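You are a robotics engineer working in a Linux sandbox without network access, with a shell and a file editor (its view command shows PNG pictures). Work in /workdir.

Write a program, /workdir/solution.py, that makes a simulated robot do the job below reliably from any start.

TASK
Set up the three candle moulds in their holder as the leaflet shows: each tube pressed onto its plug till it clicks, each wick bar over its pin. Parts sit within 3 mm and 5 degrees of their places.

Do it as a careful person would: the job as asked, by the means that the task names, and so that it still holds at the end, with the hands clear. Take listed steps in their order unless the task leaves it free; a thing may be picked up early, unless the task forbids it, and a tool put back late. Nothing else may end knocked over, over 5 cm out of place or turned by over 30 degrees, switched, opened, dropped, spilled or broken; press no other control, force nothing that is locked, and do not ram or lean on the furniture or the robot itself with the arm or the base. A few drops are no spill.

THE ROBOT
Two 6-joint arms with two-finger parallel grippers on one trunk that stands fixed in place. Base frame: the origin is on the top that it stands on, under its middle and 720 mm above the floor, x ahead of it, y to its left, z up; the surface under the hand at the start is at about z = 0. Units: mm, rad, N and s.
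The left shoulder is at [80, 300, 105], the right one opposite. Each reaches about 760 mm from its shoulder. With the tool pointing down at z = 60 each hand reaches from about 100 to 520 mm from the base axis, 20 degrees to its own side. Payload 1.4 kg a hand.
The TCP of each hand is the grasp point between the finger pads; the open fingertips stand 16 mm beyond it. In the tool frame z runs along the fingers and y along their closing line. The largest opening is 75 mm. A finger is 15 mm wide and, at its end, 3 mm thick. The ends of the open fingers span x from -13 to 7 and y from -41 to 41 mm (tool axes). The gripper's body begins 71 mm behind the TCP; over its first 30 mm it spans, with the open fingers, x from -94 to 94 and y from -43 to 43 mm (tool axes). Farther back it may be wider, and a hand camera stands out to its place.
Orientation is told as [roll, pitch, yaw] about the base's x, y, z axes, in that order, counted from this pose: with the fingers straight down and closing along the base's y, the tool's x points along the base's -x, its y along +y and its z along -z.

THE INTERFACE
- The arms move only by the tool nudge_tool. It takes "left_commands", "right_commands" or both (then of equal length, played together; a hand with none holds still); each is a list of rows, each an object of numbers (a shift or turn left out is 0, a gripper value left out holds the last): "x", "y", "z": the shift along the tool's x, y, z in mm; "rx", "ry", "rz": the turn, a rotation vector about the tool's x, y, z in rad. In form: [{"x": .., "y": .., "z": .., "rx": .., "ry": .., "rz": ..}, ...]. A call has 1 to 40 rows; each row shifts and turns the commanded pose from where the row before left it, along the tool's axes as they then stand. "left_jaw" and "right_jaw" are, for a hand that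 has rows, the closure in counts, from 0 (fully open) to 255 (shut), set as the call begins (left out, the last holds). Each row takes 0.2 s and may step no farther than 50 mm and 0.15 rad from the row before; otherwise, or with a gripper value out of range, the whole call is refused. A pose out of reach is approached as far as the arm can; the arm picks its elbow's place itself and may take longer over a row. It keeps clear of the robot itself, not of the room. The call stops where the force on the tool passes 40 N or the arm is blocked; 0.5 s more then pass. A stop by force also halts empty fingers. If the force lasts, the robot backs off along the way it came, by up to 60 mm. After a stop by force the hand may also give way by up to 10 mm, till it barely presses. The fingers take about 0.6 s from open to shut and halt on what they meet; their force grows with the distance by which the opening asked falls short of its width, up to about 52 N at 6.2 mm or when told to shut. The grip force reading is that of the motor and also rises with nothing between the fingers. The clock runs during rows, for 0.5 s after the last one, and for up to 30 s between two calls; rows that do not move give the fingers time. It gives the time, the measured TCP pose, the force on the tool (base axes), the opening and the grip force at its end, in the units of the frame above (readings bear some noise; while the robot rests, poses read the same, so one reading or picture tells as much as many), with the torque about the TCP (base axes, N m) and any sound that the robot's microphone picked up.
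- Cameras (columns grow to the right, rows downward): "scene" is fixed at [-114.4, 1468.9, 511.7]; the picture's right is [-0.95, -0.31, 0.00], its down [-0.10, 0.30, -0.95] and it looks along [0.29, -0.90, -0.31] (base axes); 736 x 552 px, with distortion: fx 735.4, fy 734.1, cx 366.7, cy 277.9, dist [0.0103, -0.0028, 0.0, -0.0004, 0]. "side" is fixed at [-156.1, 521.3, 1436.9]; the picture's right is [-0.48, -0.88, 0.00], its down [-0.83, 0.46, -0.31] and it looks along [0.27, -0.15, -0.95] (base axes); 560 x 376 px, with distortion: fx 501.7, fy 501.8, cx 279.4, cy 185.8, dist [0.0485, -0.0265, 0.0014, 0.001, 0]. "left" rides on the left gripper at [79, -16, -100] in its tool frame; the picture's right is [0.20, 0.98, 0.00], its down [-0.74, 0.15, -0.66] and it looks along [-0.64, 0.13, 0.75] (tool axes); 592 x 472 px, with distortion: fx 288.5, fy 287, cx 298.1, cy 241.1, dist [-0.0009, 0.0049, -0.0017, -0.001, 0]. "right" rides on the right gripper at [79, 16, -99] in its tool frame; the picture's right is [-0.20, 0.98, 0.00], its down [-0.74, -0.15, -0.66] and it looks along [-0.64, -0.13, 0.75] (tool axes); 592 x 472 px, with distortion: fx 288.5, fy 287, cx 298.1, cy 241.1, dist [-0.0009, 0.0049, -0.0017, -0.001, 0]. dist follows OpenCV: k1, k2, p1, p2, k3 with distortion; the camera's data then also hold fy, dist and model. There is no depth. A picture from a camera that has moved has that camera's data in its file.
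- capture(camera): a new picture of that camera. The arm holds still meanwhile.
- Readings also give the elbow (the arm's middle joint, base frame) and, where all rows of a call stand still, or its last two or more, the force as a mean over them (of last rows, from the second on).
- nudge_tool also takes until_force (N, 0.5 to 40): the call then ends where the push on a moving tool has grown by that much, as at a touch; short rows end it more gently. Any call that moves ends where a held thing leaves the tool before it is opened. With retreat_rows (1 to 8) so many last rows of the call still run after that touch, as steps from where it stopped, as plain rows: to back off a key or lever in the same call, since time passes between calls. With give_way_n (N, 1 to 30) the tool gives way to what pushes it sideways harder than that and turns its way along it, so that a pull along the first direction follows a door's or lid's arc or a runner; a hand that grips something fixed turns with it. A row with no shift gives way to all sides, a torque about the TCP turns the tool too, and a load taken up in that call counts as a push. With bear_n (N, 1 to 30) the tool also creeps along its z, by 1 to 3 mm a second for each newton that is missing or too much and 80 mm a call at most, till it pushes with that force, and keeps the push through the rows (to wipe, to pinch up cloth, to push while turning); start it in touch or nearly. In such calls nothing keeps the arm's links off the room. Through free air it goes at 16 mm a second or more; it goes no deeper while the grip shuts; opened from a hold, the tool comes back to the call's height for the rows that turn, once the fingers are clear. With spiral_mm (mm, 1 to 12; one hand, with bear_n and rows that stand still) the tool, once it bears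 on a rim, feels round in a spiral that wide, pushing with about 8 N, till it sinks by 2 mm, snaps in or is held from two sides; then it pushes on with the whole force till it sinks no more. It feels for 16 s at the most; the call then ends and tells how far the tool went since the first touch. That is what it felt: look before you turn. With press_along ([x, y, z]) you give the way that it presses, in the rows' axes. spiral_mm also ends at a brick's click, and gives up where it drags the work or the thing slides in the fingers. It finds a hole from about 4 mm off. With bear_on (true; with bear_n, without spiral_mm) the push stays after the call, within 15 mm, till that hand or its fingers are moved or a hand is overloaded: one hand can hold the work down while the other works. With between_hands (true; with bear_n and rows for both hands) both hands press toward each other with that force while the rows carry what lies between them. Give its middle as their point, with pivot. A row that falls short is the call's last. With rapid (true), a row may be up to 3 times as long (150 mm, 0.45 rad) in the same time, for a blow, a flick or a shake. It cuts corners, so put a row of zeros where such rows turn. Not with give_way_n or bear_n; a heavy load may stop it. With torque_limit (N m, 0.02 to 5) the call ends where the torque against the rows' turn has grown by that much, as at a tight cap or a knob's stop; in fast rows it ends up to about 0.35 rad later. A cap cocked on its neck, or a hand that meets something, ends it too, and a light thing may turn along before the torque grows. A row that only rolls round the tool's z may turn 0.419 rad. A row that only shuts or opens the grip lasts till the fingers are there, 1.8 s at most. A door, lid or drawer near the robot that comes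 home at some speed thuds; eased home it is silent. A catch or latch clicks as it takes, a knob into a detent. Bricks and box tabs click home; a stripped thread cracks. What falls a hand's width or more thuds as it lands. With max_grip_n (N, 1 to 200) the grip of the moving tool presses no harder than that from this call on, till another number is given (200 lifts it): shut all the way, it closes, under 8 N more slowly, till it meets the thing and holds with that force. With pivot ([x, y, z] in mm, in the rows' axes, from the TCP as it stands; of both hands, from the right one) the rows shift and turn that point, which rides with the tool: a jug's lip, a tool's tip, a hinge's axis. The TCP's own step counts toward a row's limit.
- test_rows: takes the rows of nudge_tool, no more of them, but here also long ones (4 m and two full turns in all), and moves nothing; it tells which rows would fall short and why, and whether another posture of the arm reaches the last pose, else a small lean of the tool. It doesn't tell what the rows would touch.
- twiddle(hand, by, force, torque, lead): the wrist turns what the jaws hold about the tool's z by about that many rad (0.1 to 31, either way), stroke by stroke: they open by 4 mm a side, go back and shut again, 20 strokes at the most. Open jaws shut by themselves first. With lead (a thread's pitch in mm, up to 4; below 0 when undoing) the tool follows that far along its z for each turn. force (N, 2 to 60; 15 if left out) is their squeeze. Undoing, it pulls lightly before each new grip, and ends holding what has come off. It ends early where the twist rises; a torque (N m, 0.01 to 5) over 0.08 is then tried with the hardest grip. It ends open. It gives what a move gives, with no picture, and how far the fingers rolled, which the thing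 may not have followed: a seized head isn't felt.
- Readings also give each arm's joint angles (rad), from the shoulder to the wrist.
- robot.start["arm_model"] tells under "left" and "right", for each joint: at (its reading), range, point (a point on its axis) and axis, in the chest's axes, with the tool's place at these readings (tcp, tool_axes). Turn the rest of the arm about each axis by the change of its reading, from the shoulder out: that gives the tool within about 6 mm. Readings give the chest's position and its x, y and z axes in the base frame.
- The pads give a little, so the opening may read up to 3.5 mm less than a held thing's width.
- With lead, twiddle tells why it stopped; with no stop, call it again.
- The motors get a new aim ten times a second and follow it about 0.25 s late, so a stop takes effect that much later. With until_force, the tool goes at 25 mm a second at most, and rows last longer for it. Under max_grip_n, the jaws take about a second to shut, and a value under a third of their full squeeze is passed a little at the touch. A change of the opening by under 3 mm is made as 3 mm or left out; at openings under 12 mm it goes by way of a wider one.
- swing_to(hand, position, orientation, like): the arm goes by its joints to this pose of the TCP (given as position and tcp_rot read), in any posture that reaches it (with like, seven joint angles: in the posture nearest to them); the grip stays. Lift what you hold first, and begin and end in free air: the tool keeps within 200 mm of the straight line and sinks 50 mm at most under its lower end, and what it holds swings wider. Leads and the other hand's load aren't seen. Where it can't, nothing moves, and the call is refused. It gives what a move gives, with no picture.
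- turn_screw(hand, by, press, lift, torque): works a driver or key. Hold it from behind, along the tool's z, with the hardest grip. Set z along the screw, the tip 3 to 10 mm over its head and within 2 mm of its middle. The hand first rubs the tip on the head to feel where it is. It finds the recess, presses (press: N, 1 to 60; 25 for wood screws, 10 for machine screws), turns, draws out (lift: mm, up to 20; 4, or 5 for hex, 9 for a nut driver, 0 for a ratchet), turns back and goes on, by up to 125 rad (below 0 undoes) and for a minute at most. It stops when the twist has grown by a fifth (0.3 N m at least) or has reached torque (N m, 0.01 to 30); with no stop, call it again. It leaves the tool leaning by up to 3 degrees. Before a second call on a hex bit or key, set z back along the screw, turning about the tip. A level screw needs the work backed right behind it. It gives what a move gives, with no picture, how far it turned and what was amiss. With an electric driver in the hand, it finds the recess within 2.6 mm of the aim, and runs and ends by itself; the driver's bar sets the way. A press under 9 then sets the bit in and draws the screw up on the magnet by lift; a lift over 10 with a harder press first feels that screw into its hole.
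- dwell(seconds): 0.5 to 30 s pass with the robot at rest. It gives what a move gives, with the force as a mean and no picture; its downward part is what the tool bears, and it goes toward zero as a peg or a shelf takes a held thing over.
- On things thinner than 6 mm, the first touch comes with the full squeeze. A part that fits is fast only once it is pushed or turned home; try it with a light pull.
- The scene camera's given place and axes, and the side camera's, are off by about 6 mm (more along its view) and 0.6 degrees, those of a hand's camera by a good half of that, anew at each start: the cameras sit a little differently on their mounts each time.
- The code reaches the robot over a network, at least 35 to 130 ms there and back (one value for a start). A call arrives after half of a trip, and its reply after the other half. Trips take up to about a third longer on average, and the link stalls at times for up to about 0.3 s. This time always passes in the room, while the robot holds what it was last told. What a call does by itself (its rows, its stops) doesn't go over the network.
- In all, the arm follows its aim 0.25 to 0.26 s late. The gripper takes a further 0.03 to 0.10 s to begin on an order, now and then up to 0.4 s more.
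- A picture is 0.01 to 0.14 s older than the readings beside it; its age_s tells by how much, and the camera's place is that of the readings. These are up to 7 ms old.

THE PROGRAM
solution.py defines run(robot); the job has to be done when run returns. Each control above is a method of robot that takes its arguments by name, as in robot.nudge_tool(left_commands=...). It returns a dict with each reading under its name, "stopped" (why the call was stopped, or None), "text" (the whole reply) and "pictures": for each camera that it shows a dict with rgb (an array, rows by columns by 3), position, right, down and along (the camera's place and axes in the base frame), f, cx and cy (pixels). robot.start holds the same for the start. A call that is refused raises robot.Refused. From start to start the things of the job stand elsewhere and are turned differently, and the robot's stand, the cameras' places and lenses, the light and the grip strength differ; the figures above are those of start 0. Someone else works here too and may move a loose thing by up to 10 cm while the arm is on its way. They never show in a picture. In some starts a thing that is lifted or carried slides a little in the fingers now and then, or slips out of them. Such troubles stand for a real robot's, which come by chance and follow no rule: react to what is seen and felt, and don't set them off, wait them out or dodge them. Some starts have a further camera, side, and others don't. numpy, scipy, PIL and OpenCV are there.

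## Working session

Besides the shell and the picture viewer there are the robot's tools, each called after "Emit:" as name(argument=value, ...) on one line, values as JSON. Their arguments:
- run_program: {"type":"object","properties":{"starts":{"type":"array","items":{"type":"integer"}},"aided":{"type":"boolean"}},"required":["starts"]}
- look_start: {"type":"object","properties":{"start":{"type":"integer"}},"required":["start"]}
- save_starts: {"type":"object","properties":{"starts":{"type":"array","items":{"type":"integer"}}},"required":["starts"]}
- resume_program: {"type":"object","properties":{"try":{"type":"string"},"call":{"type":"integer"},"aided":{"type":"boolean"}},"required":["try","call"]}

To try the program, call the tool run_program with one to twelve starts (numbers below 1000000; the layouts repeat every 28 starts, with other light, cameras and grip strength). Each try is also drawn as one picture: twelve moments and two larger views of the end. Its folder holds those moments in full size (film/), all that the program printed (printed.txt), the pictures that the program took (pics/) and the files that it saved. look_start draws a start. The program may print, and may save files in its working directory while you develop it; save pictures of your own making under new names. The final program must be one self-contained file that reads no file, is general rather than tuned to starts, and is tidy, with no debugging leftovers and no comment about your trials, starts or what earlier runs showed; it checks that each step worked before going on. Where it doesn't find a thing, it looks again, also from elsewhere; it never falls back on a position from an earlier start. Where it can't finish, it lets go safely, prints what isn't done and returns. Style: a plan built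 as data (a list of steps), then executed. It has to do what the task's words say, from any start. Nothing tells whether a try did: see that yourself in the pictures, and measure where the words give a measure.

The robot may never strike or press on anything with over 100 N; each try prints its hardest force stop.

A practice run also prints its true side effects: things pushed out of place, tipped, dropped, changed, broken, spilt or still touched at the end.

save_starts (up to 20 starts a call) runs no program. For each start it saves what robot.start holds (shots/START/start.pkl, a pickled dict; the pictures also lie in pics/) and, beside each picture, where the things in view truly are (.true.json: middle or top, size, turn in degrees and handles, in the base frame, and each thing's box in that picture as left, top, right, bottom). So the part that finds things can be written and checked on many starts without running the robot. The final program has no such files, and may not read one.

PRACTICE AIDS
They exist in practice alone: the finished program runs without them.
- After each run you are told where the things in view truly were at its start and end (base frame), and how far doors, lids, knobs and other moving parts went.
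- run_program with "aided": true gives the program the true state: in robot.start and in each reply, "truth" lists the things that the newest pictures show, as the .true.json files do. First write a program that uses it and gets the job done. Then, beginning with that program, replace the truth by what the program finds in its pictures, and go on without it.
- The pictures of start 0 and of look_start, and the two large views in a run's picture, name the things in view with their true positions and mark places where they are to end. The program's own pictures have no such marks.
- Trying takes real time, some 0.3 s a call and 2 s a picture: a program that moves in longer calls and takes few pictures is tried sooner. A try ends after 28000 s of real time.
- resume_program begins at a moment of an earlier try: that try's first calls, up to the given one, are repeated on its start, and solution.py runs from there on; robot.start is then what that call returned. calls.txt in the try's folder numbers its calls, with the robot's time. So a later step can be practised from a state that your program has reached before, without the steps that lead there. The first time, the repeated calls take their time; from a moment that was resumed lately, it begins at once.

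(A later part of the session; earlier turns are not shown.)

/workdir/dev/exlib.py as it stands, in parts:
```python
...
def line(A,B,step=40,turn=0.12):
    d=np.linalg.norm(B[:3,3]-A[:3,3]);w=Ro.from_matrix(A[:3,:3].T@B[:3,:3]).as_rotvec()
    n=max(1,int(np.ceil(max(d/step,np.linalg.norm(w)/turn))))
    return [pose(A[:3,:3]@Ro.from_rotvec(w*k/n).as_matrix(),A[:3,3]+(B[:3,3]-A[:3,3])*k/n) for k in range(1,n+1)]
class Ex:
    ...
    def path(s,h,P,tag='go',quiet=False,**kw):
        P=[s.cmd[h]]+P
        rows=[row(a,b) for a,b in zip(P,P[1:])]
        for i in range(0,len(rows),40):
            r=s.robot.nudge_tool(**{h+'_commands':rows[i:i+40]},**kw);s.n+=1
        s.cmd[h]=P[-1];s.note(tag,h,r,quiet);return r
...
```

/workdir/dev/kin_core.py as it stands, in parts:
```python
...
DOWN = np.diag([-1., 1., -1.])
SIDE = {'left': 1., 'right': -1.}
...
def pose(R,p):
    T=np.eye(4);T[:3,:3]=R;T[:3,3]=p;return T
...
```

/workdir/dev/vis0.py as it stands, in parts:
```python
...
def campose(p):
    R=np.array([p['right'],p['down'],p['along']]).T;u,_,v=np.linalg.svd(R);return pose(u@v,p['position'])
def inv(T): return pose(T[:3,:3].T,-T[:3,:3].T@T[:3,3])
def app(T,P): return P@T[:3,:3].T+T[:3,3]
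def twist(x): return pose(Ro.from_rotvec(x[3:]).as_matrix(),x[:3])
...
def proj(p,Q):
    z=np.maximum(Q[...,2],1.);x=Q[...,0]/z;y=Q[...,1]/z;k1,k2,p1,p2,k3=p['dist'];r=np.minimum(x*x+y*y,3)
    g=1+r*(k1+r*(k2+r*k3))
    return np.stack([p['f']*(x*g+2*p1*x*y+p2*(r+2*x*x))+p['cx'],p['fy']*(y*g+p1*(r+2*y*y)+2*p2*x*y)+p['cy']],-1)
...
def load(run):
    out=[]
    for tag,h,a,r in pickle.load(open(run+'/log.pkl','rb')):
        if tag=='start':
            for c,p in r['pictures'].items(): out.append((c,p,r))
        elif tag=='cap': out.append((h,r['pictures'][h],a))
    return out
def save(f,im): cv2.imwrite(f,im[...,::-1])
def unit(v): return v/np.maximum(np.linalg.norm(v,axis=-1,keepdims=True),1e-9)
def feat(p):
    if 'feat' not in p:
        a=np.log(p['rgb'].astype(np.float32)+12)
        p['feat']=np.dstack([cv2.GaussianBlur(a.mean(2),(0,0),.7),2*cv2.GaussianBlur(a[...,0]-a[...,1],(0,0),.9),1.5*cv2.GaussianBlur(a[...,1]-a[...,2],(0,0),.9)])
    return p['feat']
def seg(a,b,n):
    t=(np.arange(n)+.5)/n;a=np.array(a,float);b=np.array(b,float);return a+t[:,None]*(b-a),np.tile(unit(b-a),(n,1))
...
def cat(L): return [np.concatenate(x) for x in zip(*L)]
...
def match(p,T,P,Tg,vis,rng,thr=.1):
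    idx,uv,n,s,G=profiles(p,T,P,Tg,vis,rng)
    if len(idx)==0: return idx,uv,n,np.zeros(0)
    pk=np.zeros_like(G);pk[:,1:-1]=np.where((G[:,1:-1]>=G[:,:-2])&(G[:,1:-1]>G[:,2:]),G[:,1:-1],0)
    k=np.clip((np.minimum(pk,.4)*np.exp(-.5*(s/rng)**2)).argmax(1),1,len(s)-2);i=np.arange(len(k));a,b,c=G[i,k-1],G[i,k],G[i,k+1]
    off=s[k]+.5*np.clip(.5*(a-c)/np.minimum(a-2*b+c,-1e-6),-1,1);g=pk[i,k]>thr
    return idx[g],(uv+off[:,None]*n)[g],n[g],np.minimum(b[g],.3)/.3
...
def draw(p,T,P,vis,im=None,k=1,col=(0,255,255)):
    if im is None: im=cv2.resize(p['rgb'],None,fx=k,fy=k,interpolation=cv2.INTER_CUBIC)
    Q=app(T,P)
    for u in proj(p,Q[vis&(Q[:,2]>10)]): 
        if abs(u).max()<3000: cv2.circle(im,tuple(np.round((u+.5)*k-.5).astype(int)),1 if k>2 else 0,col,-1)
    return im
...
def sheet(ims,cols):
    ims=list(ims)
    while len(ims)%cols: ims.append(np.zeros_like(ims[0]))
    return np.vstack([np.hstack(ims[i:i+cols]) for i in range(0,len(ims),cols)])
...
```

View /workdir/pics/a.png

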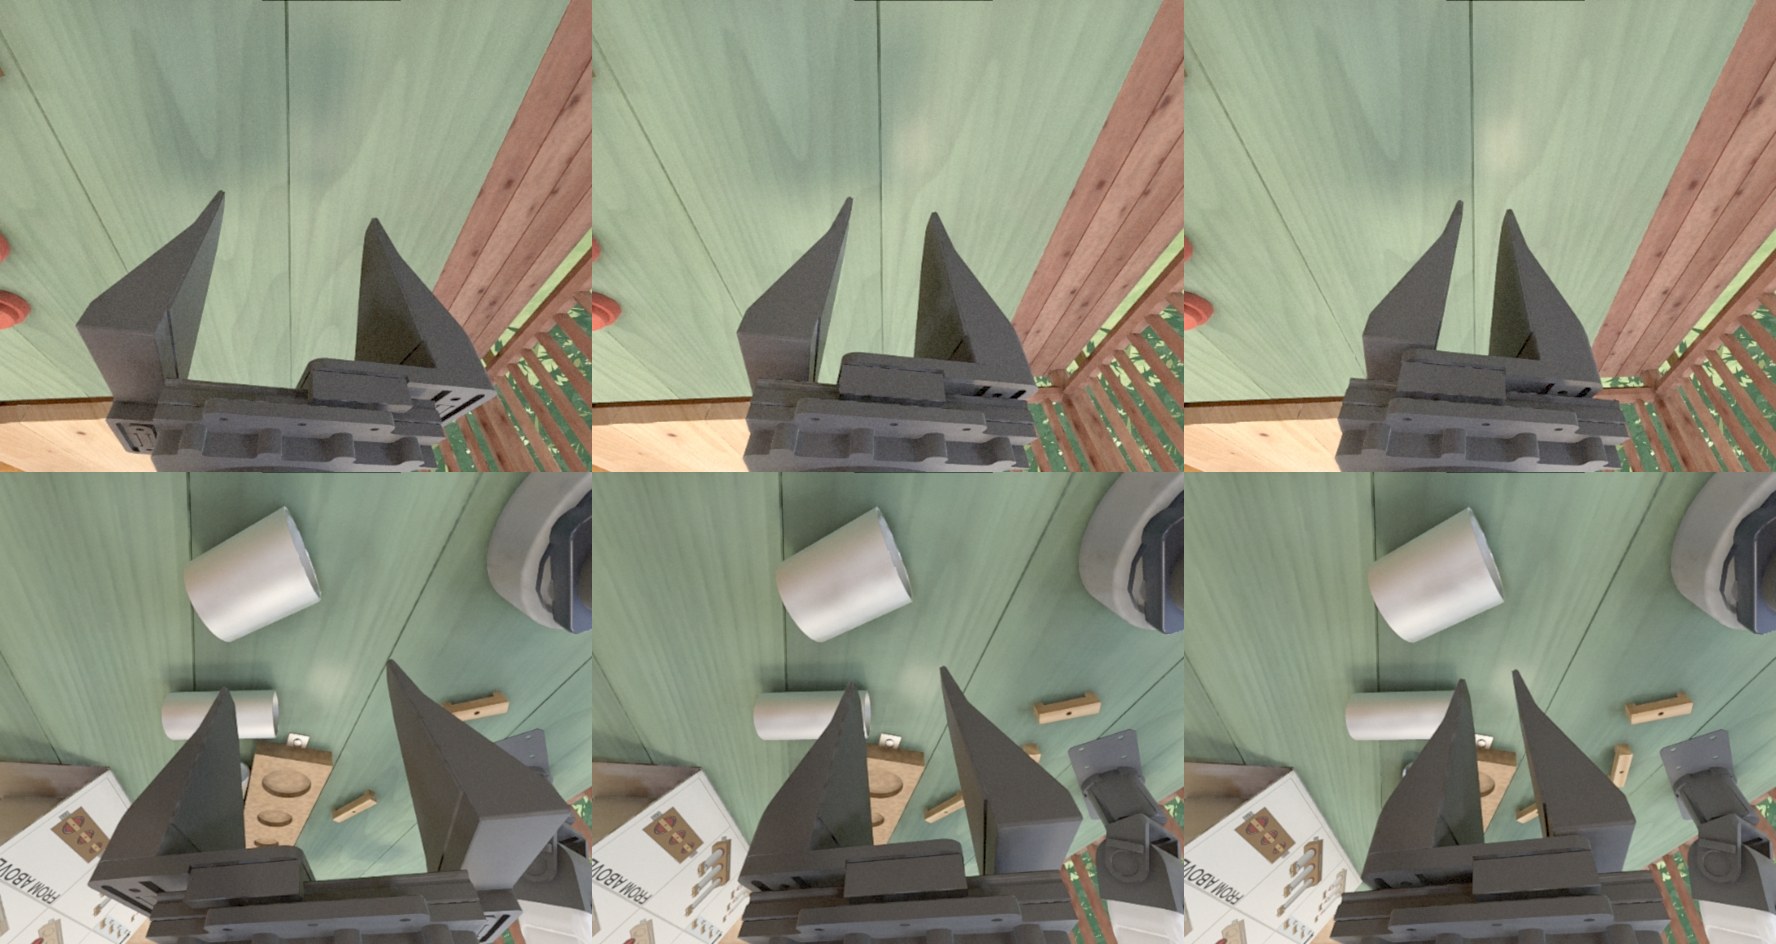

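```bash
cd /workdir; cat > dev/fing.py <<'E'
from vis0 import *
import os,vis0
from scipy.optimize import least_squares
vis0.gripmask=lambda p:np.zeros(p['rgb'].shape[:2],bool)
def rp(r,h): return pose(Ro.from_euler('xyz',r[h+'_tcp_rot']).as_matrix()@DOWN,r[h+'_position'])
G=[]
for s in sorted(int(x) for x in os.listdir('shots')):
    if not os.path.exists(f'shots/{s}/start.pkl'): continue
    st=pickle.load(open(f'shots/{s}/start.pkl','rb'))
    for h in SIDE: G.append([h,inv(rp(st,h))@campose(st['pictures'][h]),[(st['pictures'][h],75.)],s])
for c,p,r in load('runs/006_start4')[4:]:
    if 10<r[c+'_opening']: [g for g in G if g[0]==c and g[3]==4][0][2].append((p,r[c+'_opening']))
for h in SIDE: print(h,np.mean([g[1] for g in G if g[0]==h],0),np.std([g[1][:3,3] for g in G if g[0]==h],0))
NOM={h:np.mean([g[1] for g in G if g[0]==h],0) for h in SIDE}
for h in SIDE: u,_,v=np.linalg.svd(NOM[h][:3,:3]);NOM[h][:3,:3]=u@v
ZO=[13,0,-10,-18,-35,-52];ZI=[13,5,-5,-20,-40]
def model(g,op):
    xo,to,xi,zt,xt=g[0],g[1:7],g[7:12],g[12],g[13];L=[]
    for s in (-1,1):
        A=[(xo,s*(op/2+t),z) for t,z in zip(to,ZO)];B=[(x,s*op/2,z) for x,z in zip(xi,ZI)]
        for Q in (A,B): L+=[seg(a,b,6) for a,b in zip(Q,Q[1:])]
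        L.append(seg((xt,s*(op/2+.7),zt),(xt,s*(op/2+1.8),zt),4))
    return cat(L)
g=np.array([6.5,3,5,7,9.5,17,24.5,-4.5,-11,-18,-28,-40,15.5,-2]);g0=g.copy()
X=np.zeros((len(G),6))
for i,(h,_,P,s) in enumerate(G):
    p=P[0][0];M,Tg=model(g,75);F=feat(p)[...,0];best=[]
    for dz in range(-18,19,3):
      for dx in np.arange(-9,9.1,1.5):
        for dy in np.arange(-9,9.1,1.5):
            T=inv(NOM[h]@twist(np.array([dx,dy,dz,0,0,0.])));uv=proj(p,app(T,M));t=unit(proj(p,app(T,M+.2*Tg))-uv);n=np.c_[-t[:,1],t[:,0]]*2
            a=map_coordinates(F,(uv+n).T[::-1],order=1)-map_coordinates(F,(uv-n).T[::-1],order=1)
            best.append((np.minimum(abs(a),.5).sum(),dx,dy,dz))
    X[i,:3]=max(best)[1:]
sig=np.array([2.5,2.5,6,.006,.006,.006])
for rng in (6,4,3,2,2):
    obs=[]
    for i,(h,_,P,s) in enumerate(G):
        for p,op in P:
            M,Tg=model(g,op);idx,uv,n,w=match(p,inv(NOM[h]@twist(X[i])),M,Tg,np.ones(len(M),bool),rng,.2);obs.append((i,p,op,idx,uv,n))
    for it in range(3):
        N=len(g)+X.size;H=np.zeros((N,N));b=np.zeros(N);RR=[]
        for i,p,op,idx,uv,n in obs:
            f=lambda y:((proj(p,app(inv(NOM[G[i][0]]@twist(y[-6:])),model(y[:-6],op)[0][idx]))-uv)*n).sum(1)
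            y=np.r_[g,X[i]];r=f(y);J=np.array([(f(y+e*1e-4)-r)/1e-4 for e in np.eye(len(y))]).T;W=1/(1+(r/(.25*rng))**2)
            k=np.r_[:len(g),len(g)+6*i+np.arange(6)];H[np.ix_(k,k)]+=J.T@(J*W[:,None]);b[k]+=J.T@(W*r);RR.append(r)
        pr=np.r_[np.full(len(g),1/9),np.tile(1/sig**2,len(G))];d=-np.linalg.solve(H+np.diag(pr),b+pr*np.r_[g-g0,X.ravel()]);g=g+d[:len(g)];X+=d[len(g):].reshape(-1,6)
    print(rng,np.median(abs(np.concatenate(RR))),g)
print((X*[1,1,1,57.3,57.3,57.3])[:14]);print(X.mean(0)*[1,1,1,57.3,57.3,57.3],X.std(0)*[1,1,1,57.3,57.3,57.3],abs(X).max(0))
print(X[0::2].mean(0),X[1::2].mean(0))
ims=[]
for i in (0,1,8,9,20,31):
    h,_,P,s=G[i];p,op=P[-1];M,_=model(g,op);ims.append(draw(p,inv(NOM[h]@twist(X[i])),M,np.ones(len(M),bool),k=3)[480:1200,150:1600])
save('pics/a.png',cv2.resize(sheet(ims,2),None,fx=.6,fy=.6,interpolation=cv2.INTER_AREA))
E
time python3 dev/fing.py
```

```text
left [[  0.2   -0.74  -0.64  79.03]
 [  0.98   0.15   0.13 -16.29]
 [ -0.    -0.66   0.75 -99.41]
 [  0.     0.     0.     1.  ]] [0.55 0.42 0.48]
right [[ -0.2   -0.74  -0.64  79.09]
 [  0.98  -0.15  -0.13  16.46]
 [ -0.    -0.66   0.75 -99.12]
 [  0.     0.     0.     1.  ]] [0.56 0.53 0.35]
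6 0.23230612370945858 [  8.13   2.06   4.42   6.02   8.51  15.76  22.68  -5.27 -12.43 -20.35 -29.99 -43.49  16.31   0.62]
4 0.22394938222817445 [  7.88   2.1    4.48   6.1    8.66  15.92  22.8   -5.93 -13.35 -20.75 -30.61 -44.64  16.86   1.43]
3 0.20107270338700184 [  7.51   2.28   4.64   6.29   8.97  16.23  23.13  -6.37 -13.82 -21.12 -31.14 -45.46  17.11   1.47]
2 0.15837388028461974 [  7.04   2.57   4.91   6.59   9.43  16.66  23.62  -6.62 -14.14 -21.39 -31.7  -46.27  17.36   1.23]
2 0.1346088507389603 [  6.71   2.74   5.08   6.78   9.75  16.96  23.95  -7.21 -14.67 -21.86 -32.31 -46.91  17.46   1.27]
[[ 3.23 -3.13  6.78  0.2   0.19  0.03]
 [ 2.37  2.48 -2.23  0.22  0.05  0.05]
 [ 0.88  2.68 -0.32  0.    0.1  -0.05]
 [-1.7   0.03 -3.61  0.32 -0.14  0.02]
 [ 0.16 -0.38 -2.05  0.04  0.   -0.2 ]
 [-0.73 -0.16  3.22 -0.01 -0.05  0.19]
 [ 0.87 -1.2   6.02  0.27  0.03 -0.28]
 [ 0.93 -2.96  4.76  0.05  0.06  0.17]
 [-0.36 -1.75 -7.28 -0.24  0.07 -0.12]
 [-4.02 -0.82  2.75  0.16  0.06 -0.07]
 [ 2.24 -0.21 -2.69  0.01  0.33  0.37]
 [ 0.54  0.41 -7.28  0.05  0.09  0.22]
 [-5.45 -1.12 -3.98 -0.18 -0.22 -0.14]
 [-1.28  1.25  1.22 -0.18 -0.13  0.09]]
[-0.18 -0.28  0.61  0.02  0.02  0.02] [2.15 2.   4.32 0.15 0.13 0.15] [ 5.45  5.44 11.8   0.01  0.01  0.01]
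[ 0.17 -0.46  1.25  0.    0.   -0.  ] [-0.53 -0.1  -0.03  0.   -0.    0.  ]
real	0m20.844s
user	0m20.692s
sys	0m0.355s
```

View /workdir/pics/a.png

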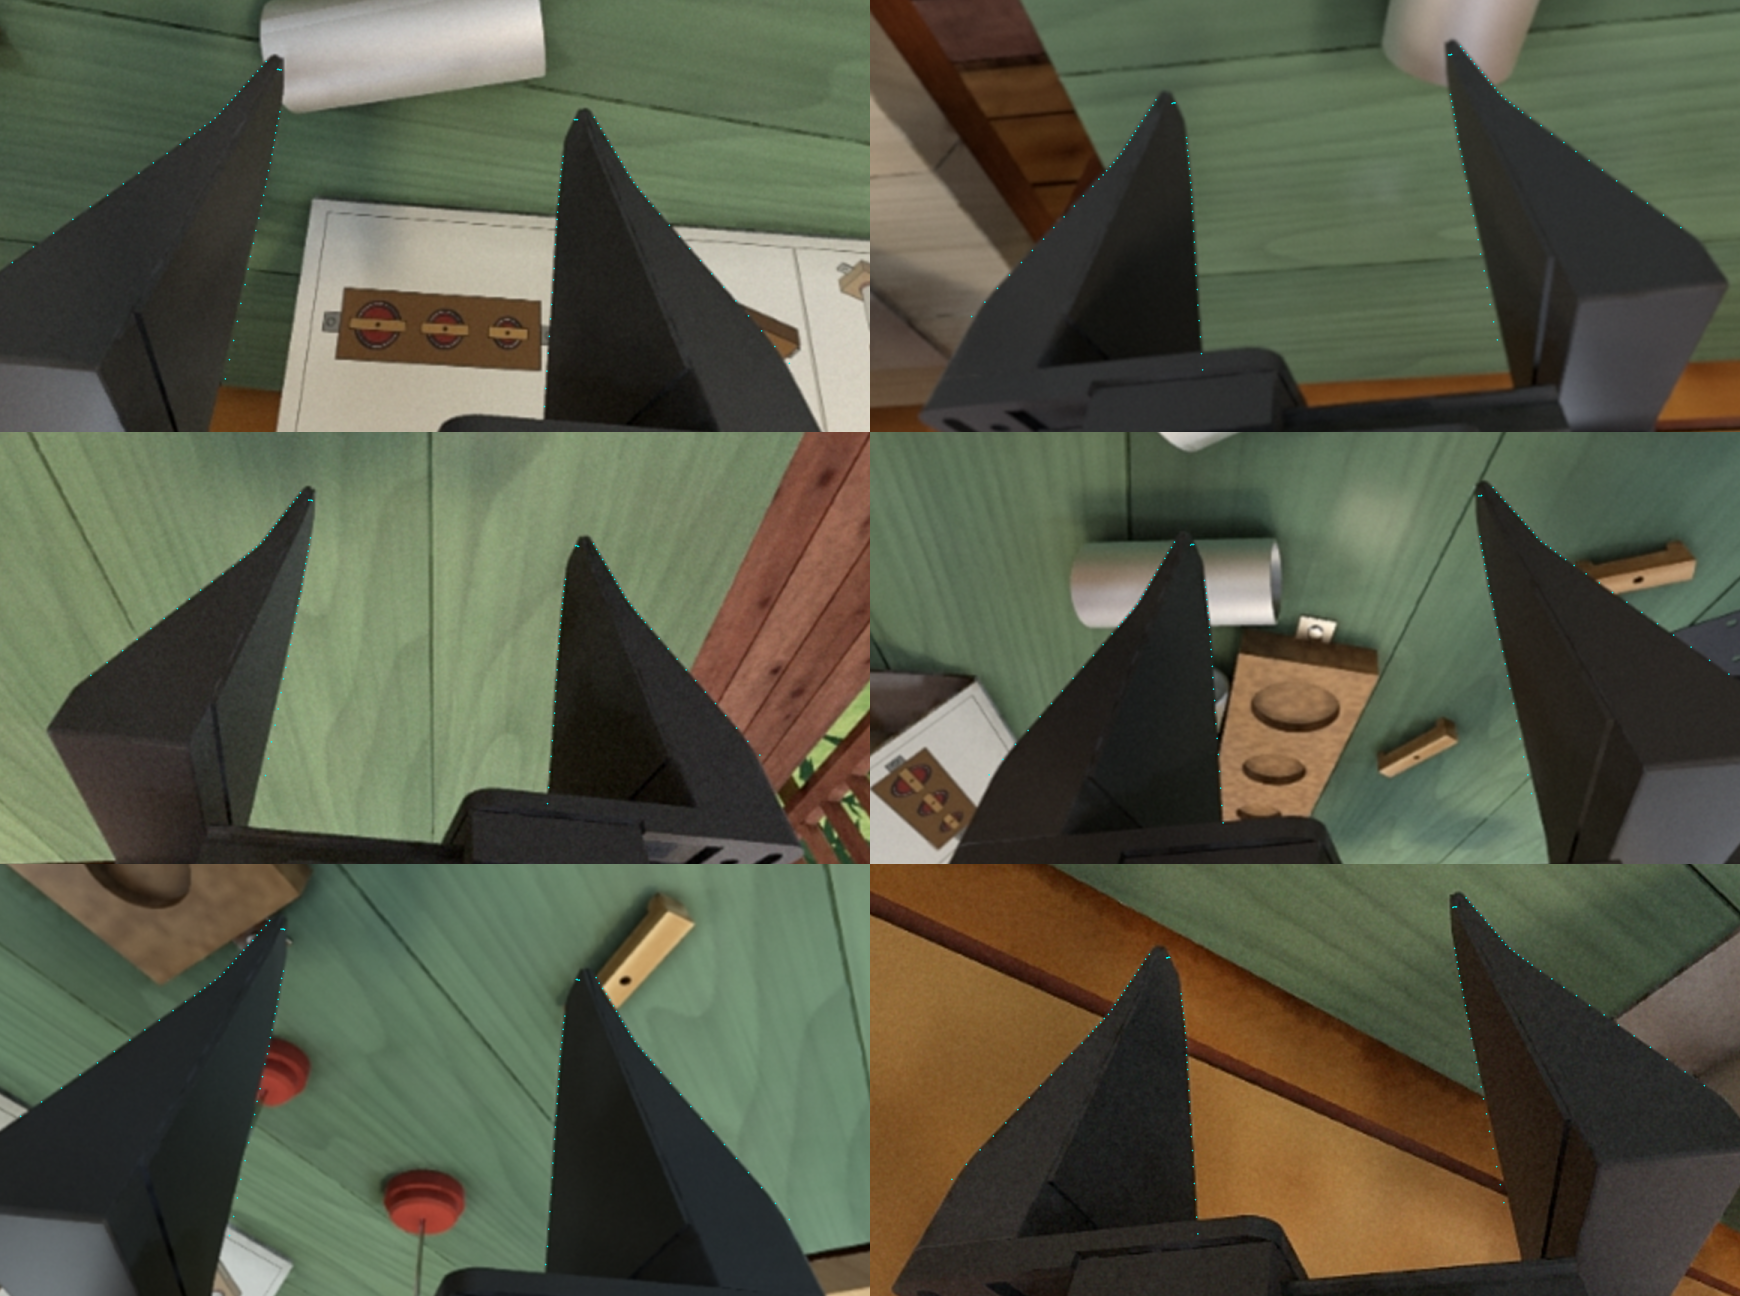

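```bash
cd /workdir; python3 - <<'E'
s=open('dev/fing.py').read()
s=s.replace("B=[(x,s*op/2,z) for x,z in zip(xi,ZI)]","B=[(x,s*(op/2+y),z) for x,y,z in zip(xi,g[14:19],ZI)]")
s=s.replace("-40,15.5,-2])","-40,15.5,6,0,0,.5,1.5,3])").replace("for rng in (6,4,3,2,2):","for rng in (6,4,3,2,2,2,2,2):").replace("np.full(len(g),1/9)","np.full(len(g),1/25)").replace("ZI=[13,5,-5,-20,-40]","ZI=[13,7,-5,-20,-35]")
open('dev/fing.py','w').write(s)
E
time python3 dev/fing.py
```

```text
left [[  0.2   -0.74  -0.64  79.03]
 [  0.98   0.15   0.13 -16.29]
 [ -0.    -0.66   0.75 -99.41]
 [  0.     0.     0.     1.  ]] [0.55 0.42 0.48]
right [[ -0.2   -0.74  -0.64  79.09]
 [  0.98  -0.15  -0.13  16.46]
 [ -0.    -0.66   0.75 -99.12]
 [  0.     0.     0.     1.  ]] [0.56 0.53 0.35]
6 0.13419467219821668 [  7.28   2.75   5.13   6.79   9.35  16.66  23.62  -5.24 -10.51 -20.33 -33.74 -47.47  15.04   6.25   0.16   0.14   0.36   1.4    2.34]
4 0.11958430639551632 [  6.91   2.91   5.26   6.92   9.65  16.94  23.89  -5.92 -11.47 -21.75 -35.52 -48.87  16.97   5.11   0.17   0.14   0.38   1.42   2.26]
3 0.11309235161581743 [  6.53   3.07   5.4    7.09  10.    17.26  24.22  -7.11 -12.62 -22.88 -36.55 -49.84  17.7    4.64   0.2    0.16   0.45   1.47   2.29]
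2 0.10332734411161124 [  6.19   3.19   5.51   7.24  10.3   17.5   24.51  -7.86 -13.45 -23.75 -37.43 -50.75  18.12   4.43   0.19   0.16   0.5    1.51   2.35]
2 0.09655438820256573 [  5.99   3.26   5.58   7.33  10.48  17.65  24.69  -8.39 -14.01 -24.28 -37.97 -51.34  18.4    4.3    0.2    0.17   0.54   1.54   2.39]
2 0.09312511923598024 [  5.9    3.29   5.6    7.38  10.57  17.71  24.76  -8.65 -14.26 -24.54 -38.21 -51.65  18.54   4.24   0.21   0.17   0.55   1.54   2.41]
2 0.09329723432389103 [  5.85   3.31   5.62   7.4   10.6   17.75  24.79  -8.75 -14.37 -24.66 -38.34 -51.76  18.72   4.13   0.21   0.16   0.56   1.55   2.42]
2 0.09346144327459106 [  5.83   3.32   5.62   7.41  10.62  17.76  24.81  -8.83 -14.45 -24.72 -38.39 -51.82  18.67   4.16   0.21   0.17   0.56   1.55   2.43]
[[ 3.22 -3.13  7.2   0.23  0.13  0.07]
 [ 2.77  2.42 -1.73  0.2  -0.02  0.06]
 [ 0.55  2.69  0.07  0.01  0.15 -0.06]
 [-1.61 -0.14 -3.37  0.2  -0.1   0.02]
 [-0.11 -0.44 -1.62  0.05  0.03 -0.21]
 [-0.76 -0.18  3.54 -0.03  0.05  0.15]
 [ 0.26 -1.34  6.64  0.24  0.19 -0.38]
 [ 0.74 -2.88  5.05  0.11  0.22  0.08]
 [-0.83 -1.92 -6.94 -0.27  0.17 -0.17]
 [-3.89 -1.06  2.97  0.04  0.07 -0.06]
 [ 2.21 -0.26 -2.43 -0.02  0.28  0.39]
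 [ 0.26  0.47 -7.21  0.04  0.26  0.11]
 [-6.05 -1.13 -3.32 -0.09 -0.06 -0.18]
 [-1.11  1.16  1.49 -0.26 -0.11  0.1 ]]
[-0.27 -0.31  0.99  0.02  0.05  0.01] [2.2  2.02 4.4  0.14 0.13 0.15] [ 6.05  5.53 12.37  0.01  0.01  0.01]
[-0.05 -0.48  1.69  0.    0.   -0.  ] [-0.49 -0.14  0.28 -0.    0.    0.  ]
real	0m26.554s
user	0m26.429s
sys	0m0.328s
```

View /workdir/pics/a.png

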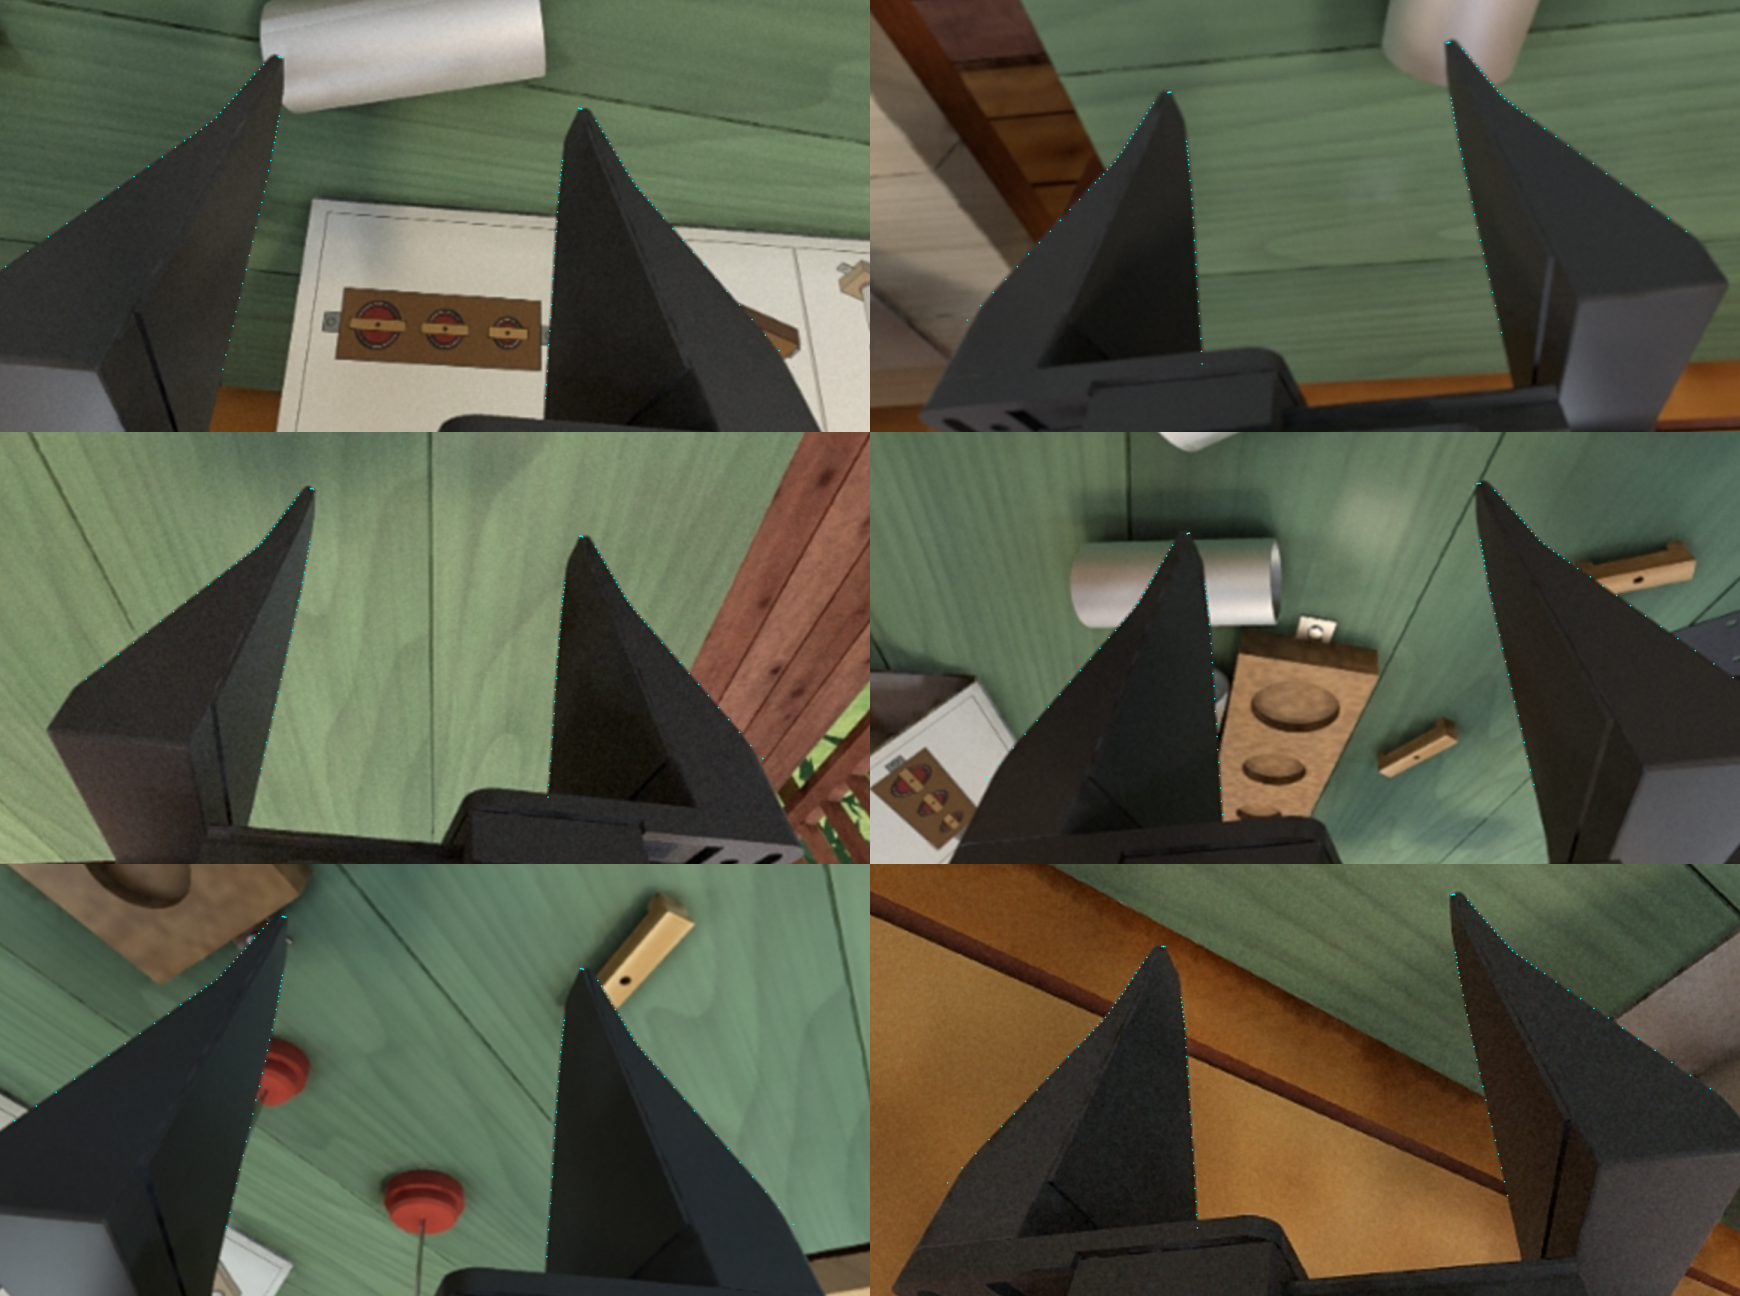

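```bash
mkdir -p /workdir/src; cd /workdir; cat > src/a_geometry.py <<'E'
"""Sets up three candle moulds: plugs into the holder, tubes onto the plugs, bars over the pins.

Lengths are in mm and angles in rad.  A pose is a 4 x 4 matrix; most functions also take stacks of them.
"""
import itertools
from collections import namedtuple

import cv2
import numpy as np
from scipy.spatial.transform import Rotation

DEG = np.pi / 180
X, Y, Z = range(3)


class Trouble(Exception):
    """A step did not work out, but may do so when it is tried afresh."""


# ---------------------------------------------------------------- geometry

def shift(x=0., y=0., z=0.):
    offset = np.stack(np.broadcast_arrays(x, y, z), -1)
    pose = np.tile(np.eye(4), offset.shape[:-1] + (1, 1))
    pose[..., :3, 3] = offset
    return pose


def turn(axis, angle):
    pose = np.tile(np.eye(4), np.shape(angle) + (1, 1))
    i, j = (axis + 1) % 3, (axis + 2) % 3
    pose[..., i, i] = pose[..., j, j] = np.cos(angle)
    pose[..., j, i] = np.sin(angle)
    pose[..., i, j] = -np.sin(angle)
    return pose


def twist(motion):
    """The pose that a shift and a rotation vector stand for."""
    pose = shift(*np.moveaxis(np.asarray(motion, float)[..., :3], -1, 0))
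    pose[..., :3, :3] = Rotation.from_rotvec(np.asarray(motion, float)[..., 3:]).as_matrix()
    return pose


def untwist(pose):
    return np.concatenate([pose[..., :3, 3], Rotation.from_matrix(pose[..., :3, :3]).as_rotvec()], -1)


inverse = np.linalg.inv


def apply(pose, points):
    return points @ np.swapaxes(pose[..., :3, :3], -1, -2) + pose[..., None, :3, 3]


def length(vector):
    return np.linalg.norm(vector, axis=-1)


def unit(vector):
    return vector / np.maximum(length(vector), 1e-9)[..., None]


def apart(a, b):
    """Distance between the origins of two poses."""
    return length(a[..., :3, 3] - b[..., :3, 3])


def between(a, b, shares):
    """Poses on the straight way from a to b."""
    return a @ twist(np.outer(shares, untwist(inverse(a) @ b)))


def least_squares(residual, start, spread, softness, rounds=4):
    """Robust Gauss-Newton with a zero-mean prior.  Gives the solution and the information in the data."""
    x = np.array(start, float)
    for _ in range(rounds):
        r = residual(x)
        slope = np.array([(residual(x + step) - r) / 1e-4 for step in 1e-4 * np.eye(len(x))]).T
        weight = 1 / (1 + (r / softness) ** 2)
        information = slope.T @ (slope * weight[:, None])
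        x -= np.linalg.solve(information + np.diag(spread ** -2.), slope.T @ (weight * r) + x / spread ** 2)
    return x, information


class Solid(namedtuple('Solid', 'pose half')):
    """A box (three half sizes) or a cylinder about z (radius and half height)."""

    def at(self, pose):
        return Solid(pose @ self.pose, self.half)

    def distance(self, points):
        x, y, z = np.moveaxis(np.abs((points - self.pose[:3, 3]) @ self.pose[:3, :3]), -1, 0)
        reach = (x, y, z) if len(self.half) == 3 else (np.sqrt(x * x + y * y), z)
        over = [r - h for r, h in zip(reach, self.half)]
        return np.sqrt(sum(np.maximum(o, 0) ** 2 for o in over)) + np.minimum(np.maximum.reduce(over), 0)

    def corners(self):
        """Points whose convex hull is the solid."""
        if len(self.half) == 3:
            return apply(self.pose, np.array(list(itertools.product((-1, 1), repeat=3))) * self.half)
        radius, height = self.half
        return apply(self.pose, np.vstack([ring(radius, z, 24)[:, 0] for z in (-height, height)]))


def box(low, high):
    return Solid(shift(*np.add(low, high) / 2), np.subtract(high, low) / 2)


def cylinder(radius, bottom, top):
    return Solid(shift(z=(bottom + top) / 2), (radius, (top - bottom) / 2))


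def segment(a, b, count):
    """Samples of a straight edge: for each a point and, a short way along the edge, a second one."""
    a, b = np.array(a, float), np.array(b, float)
    points = a + (np.arange(count)[:, None] + .5) / count * (b - a)
    return np.stack([points, points + .2 * unit(b - a)], 1)


def ring(radius, z, count):
    """Samples of a circular edge about the z axis, in the form that segment gives."""
    angle = np.arange(count)[:, None] * 2 * np.pi / count + np.array([0, .01])
    return np.stack([radius * np.cos(angle), radius * np.sin(angle), 0 * angle + z], -1)


E
cat > src/b_robot.py <<'E'
# ---------------------------------------------------------------- the robot's build

SIDES = {'left': 1, 'right': -1}
ARM_BASE = np.array([60., 300., 105.])
SHOULDER, UPPER_ARM, FOREARM, WRIST = 20., 264.05, np.array([245., 0., 60.]), 74.
TOOL = np.array([44., 0., 166.3])
DOWN = turn(Y, np.pi)
JOINT_LOW = np.array([-2.583, -1.535, .035, -1.535, .2, -2.059])
JOINT_HIGH = np.array([3.019, 2.059, 3.054, 1.535, 2.94, 2.059])
STIFFNESS = np.array([80., 80., 80., 10., 10., 10.])  # N m per rad
FRICTION = np.array([.25, .65, .55, .55, .4, .5]) * DEG  # by how much a joint trails its aim
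MASSES = [(1, (0, 0, 132), 1.4), (2, (130, 0, 50), 1.), (4, (0, 0, 0), .5), (5, (-40, 0, -105), .9)]  # link, place, kg
WIDEST = 75.


def links(side, q):
    """The frames of the six links; the last one is the tool's."""
    q = np.moveaxis(q, -1, 0)
    steps = [shift(*ARM_BASE * (1, side, 1)) @ turn(Z, -side * q[0]),
             shift(SHOULDER) @ turn(Y, q[1]),
             shift(z=UPPER_ARM) @ turn(Y, q[2] - np.pi / 2),
             shift(*FOREARM) @ turn(Y, q[3] - np.pi / 2),
             shift(z=-WRIST) @ turn(X, side * (q[4] - np.pi / 2)),
             turn(Z, side * q[5]) @ DOWN @ shift(*TOOL)]
    return list(itertools.accumulate(steps, np.matmul))


def joints_for(side, tool):
    """Joint angles for tool poses; NaN where they are out of reach."""
    x, y, z = np.moveaxis(tool[..., :3, 3] - tool[..., :3, :3] @ TOOL - ARM_BASE * (1, side, 1), -1, 0)
    heading = np.arctan2(y, x)
    local = turn(Z, -heading) @ tool @ DOWN
    pitch = np.arctan2(local[..., 0, 2], local[..., 2, 2])
    lean = np.arcsin(np.clip(-local[..., 1, 2], -1, 1))
    roll = np.arctan2(local[..., 1, 0], local[..., 1, 1])
    out, up = np.hypot(x, y) - SHOULDER + WRIST * np.sin(pitch), z + WRIST * np.cos(pitch)
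    fore = length(FOREARM)
    cosine = (out ** 2 + up ** 2 - UPPER_ARM ** 2 - fore ** 2) / (2 * UPPER_ARM * fore)
    bend = np.arccos(np.where(np.abs(cosine) < 1, cosine, np.nan))
    shoulder = np.arctan2(out, up) - np.arctan2(fore * np.sin(bend), UPPER_ARM + fore * np.cos(bend))
    elbow = bend + np.arctan2(FOREARM[Z], FOREARM[X])
    return np.stack([-side * heading, shoulder, elbow, pitch + np.pi - shoulder - elbow,
                     np.pi / 2 + side * lean, side * roll], -1)


def joint_axes(side, frames):
    """A point on each joint's axis, and the axis."""
    points = np.stack([frame[..., :3, 3] for frame in frames[:5] + frames[4:5]], -2)
    columns = [(Z, -side), (Y, 1), (Y, 1), (Y, 1), (X, side), (Z, -side)]
    return points, np.stack([sign * frame[..., :3, axis] for frame, (axis, sign) in zip(frames, columns)], -2)


def joint_torques(side, frames, point, force):
    """Torques (N m) about the joints from a force (N) at a point."""
    origins, axes = joint_axes(side, frames)
    return np.sum(np.cross(point[..., None, :] - origins, force) * axes, -1) / 1000


def weight_torques(side, q):
    frames = links(side, q)
    return sum(joint_torques(side, frames, (frames[link] @ shift(*place))[..., :3, 3], (0, 0, -9.81 * mass))
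               * (np.arange(6) <= link) for link, place, mass in MASSES)


def beads(a, b, radius, count):
    """A row of spheres (x, y, z, radius)."""
    return np.c_[np.linspace(a, b, count), np.full(count, radius)]


def finger_spheres(opening):
    """Small spheres that cover both fingers; rows give depth, back edge and thickness."""
    rows = [(14.5, -5, 3), (8, -12, 4), (0, -19, 5.5), (-9, -28, 7), (-19, -37, 11), (-31, -49, 16), (-44, -62, 22), (-57, -82, 25)]
    one = np.vstack([beads((6.5 - t / 2, opening / 2 + t / 2, z), (back + t / 2, opening / 2 + t / 2, z), t / 2,
                           int((6.5 - back) / (t + 3)) + 2) for z, back, t in rows])
    return np.vstack([one, one * (1, -1, 1, 1)])


def hand_spheres(side):
    """The gripper's body, its motor and the camera on its stalk, in the tool's frame."""
    return np.vstack([beads((-76, y, -84), (-11, y, -84), 22, 3) for y in (-26, 0, 26)]
                     + [beads((-44, 0, -120), (-44, 0, -165), 35, 3), beads((-5, 0, -116), (62, -14 * side, -118), 11, 5),
                        [(86, -17 * side, -108, 19)]])


LINK_SPHERES = [(1, beads((0, 0, 0), (0, 0, UPPER_ARM), 42, 7)),
                (2, np.vstack([beads((45, 0, 55), (245, 0, 60), 37, 6)])),
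                (3, beads((0, 0, -45), (55, 0, -68), 35, 2))]
UPPER_ARM_SPHERES = len(LINK_SPHERES[0][1])
MAST = [cylinder(57, 0, 44), cylinder(42, 44, 130), cylinder(27, 0, 900).at(shift(z=110) @ turn(Y, -.273))]


def arm_foot(side):
    place = shift(ARM_BASE[X], side * ARM_BASE[Y])
    return [cylinder(48, 0, 125).at(place), box((-38, -102, 0), (38, 102, 10)).at(place)]


def finger_outline(opening):
    """Samples of the edges that the fingers show to the hand's camera, in the tool's frame."""
    outer = [(5.8, 3.3, 13), (5.8, 5.6, 0), (5.8, 7.4, -10), (5.8, 10.6, -18), (5.8, 17.8, -35), (5.8, 24.8, -52)]
    inner = [(-8.8, .2, 13), (-14.4, .2, 7), (-24.7, .6, -5), (-38.4, 1.5, -20), (-51.8, 2.4, -35)]
    tip = [(4.2, .7, 18.6), (4.2, 1.8, 18.6)]
    one = np.vstack([segment(a, b, 6) for line in (outer, inner, tip) for a, b in zip(line, line[1:])])
    one += (0, opening / 2, 0)
    return np.vstack([one, one * (1, -1, 1)])


E
cat > dev/ld.py <<'E'
import glob,os,pickle,json,sys,time
_src=''.join(open(f).read() for f in sorted(glob.glob('/workdir/src/*.py')))
open('/workdir/dev/_all.py','w').write(_src)
import _all as S
from _all import *
np.set_printoptions(precision=2,suppress=True,linewidth=180)
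STARTS=[s for s in sorted(int(x) for x in os.listdir('/workdir/shots')) if os.path.exists(f'/workdir/shots/{s}/start.pkl')]
def start(s): return pickle.load(open(f'/workdir/shots/{s}/start.pkl','rb'))
def truth(s):
    t={}
    for f in glob.glob(f'/workdir/shots/{s}/pics/000_*.true.json'):
        for x in json.load(open(f))['things']: t[x['name']]=x
    return t
def save(f,im): cv2.imwrite(f,np.ascontiguousarray(im[...,::-1]))
def sheet(ims,cols,w=None):
    ims=list(ims)
    if w: ims=[cv2.resize(i,(w,int(i.shape[0]*w/i.shape[1])),interpolation=cv2.INTER_AREA if w<i.shape[1] else cv2.INTER_CUBIC) for i in ims]
    H=max(i.shape[0] for i in ims);W=max(i.shape[1] for i in ims)
    ims=[cv2.copyMakeBorder(i,0,H-i.shape[0],0,W-i.shape[1],0) for i in ims]
    while len(ims)%cols: ims.append(np.zeros_like(ims[0]))
    return np.vstack([np.hstack(ims[i:i+cols]) for i in range(0,len(ims),cols)])
def label(im,t):
    im=np.ascontiguousarray(im);cv2.putText(im,str(t),(3,16),0,.55,(0,0,0),3);cv2.putText(im,str(t),(3,16),0,.55,(255,255,0),1);return im
E
cat > dev/t.py <<'E'
from ld import *
import vis0
ims=[];err=[]
for s in STARTS:
    st=start(s)
    for h,sd in SIDES.items():
        T=shift(*st[h+'_position']);T[:3,:3]=Rotation.from_euler('xyz',st[h+'_tcp_rot']).as_matrix();T=T@DOWN
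        q=joints_for(sd,T);err.append(abs(q-np.array(st[h+'_joint angles'])[[0,1,3,4,5,6]]).max());assert abs(links(sd,q)[5]-T).max()<1e-6
print(max(err),weight_torques(sd,q))
for s,c in [(1,'scene'),(7,'scene'),(3,'scene'),(21,'scene'),(10,'scene'),(4,'side')]:
    st=start(s);p=st['pictures'][c];C=inverse(vis0.campose(p));im=cv2.resize(p['rgb'],None,fx=2,fy=2)
    for h,sd in SIDES.items():
        F=links(sd,np.array(st[h+'_joint angles'])[[0,1,3,4,5,6]])
        for l,sp in LINK_SPHERES+[(5,hand_spheres(sd)),(5,finger_spheres(75))]:
            Q=apply(C@F[l],sp[:,:3])
            for u,r in zip(vis0.proj(p,Q),sp[:,3]*p['f']/Q[:,2]): cv2.circle(im,tuple((2*u).astype(int)),int(2*abs(r)),(0,255,255),1)
    t=truth(s)['leaflet'];L=shift(*t['centre'][:2])@turn(Z,t['yaw']*DEG)
    for so in MAST+arm_foot(1)+arm_foot(-1):
        Q=apply(C,so.corners())
        if Q[:,2].min()>0: cv2.polylines(im,[cv2.convexHull((2*vis0.proj(p,Q)).astype(np.int32))],True,(255,255,0))
    for P in ([(-210,-96.5,0),(210,-96.5,0),(210,40,265),(-210,40,265)],[(-210,-96.5,0),(210,-96.5,0),(210,96.5,0),(-210,96.5,0)]):
        cv2.polylines(im,[(2*vis0.proj(p,apply(C@L,np.array(P)))).astype(np.int32)],True,(255,0,255))
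    ims.append(im)
save('pics/a.png',sheet(ims,2,950))
E
python3 dev/t.py
```

```text
0.00425761495229926 [ 0.    8.17  4.73 -0.07 -0.01  0.  ]Traceback (most recent call last):
  File "/workdir/dev/t.py", line 17, in <module>
    t=truth(s)['leaflet'];L=shift(*t['centre'][:2])@turn(Z,t['yaw']*DEG)
      ~~~~~~~~^^^^^^^^^^^
KeyError: 'leaflet'
```

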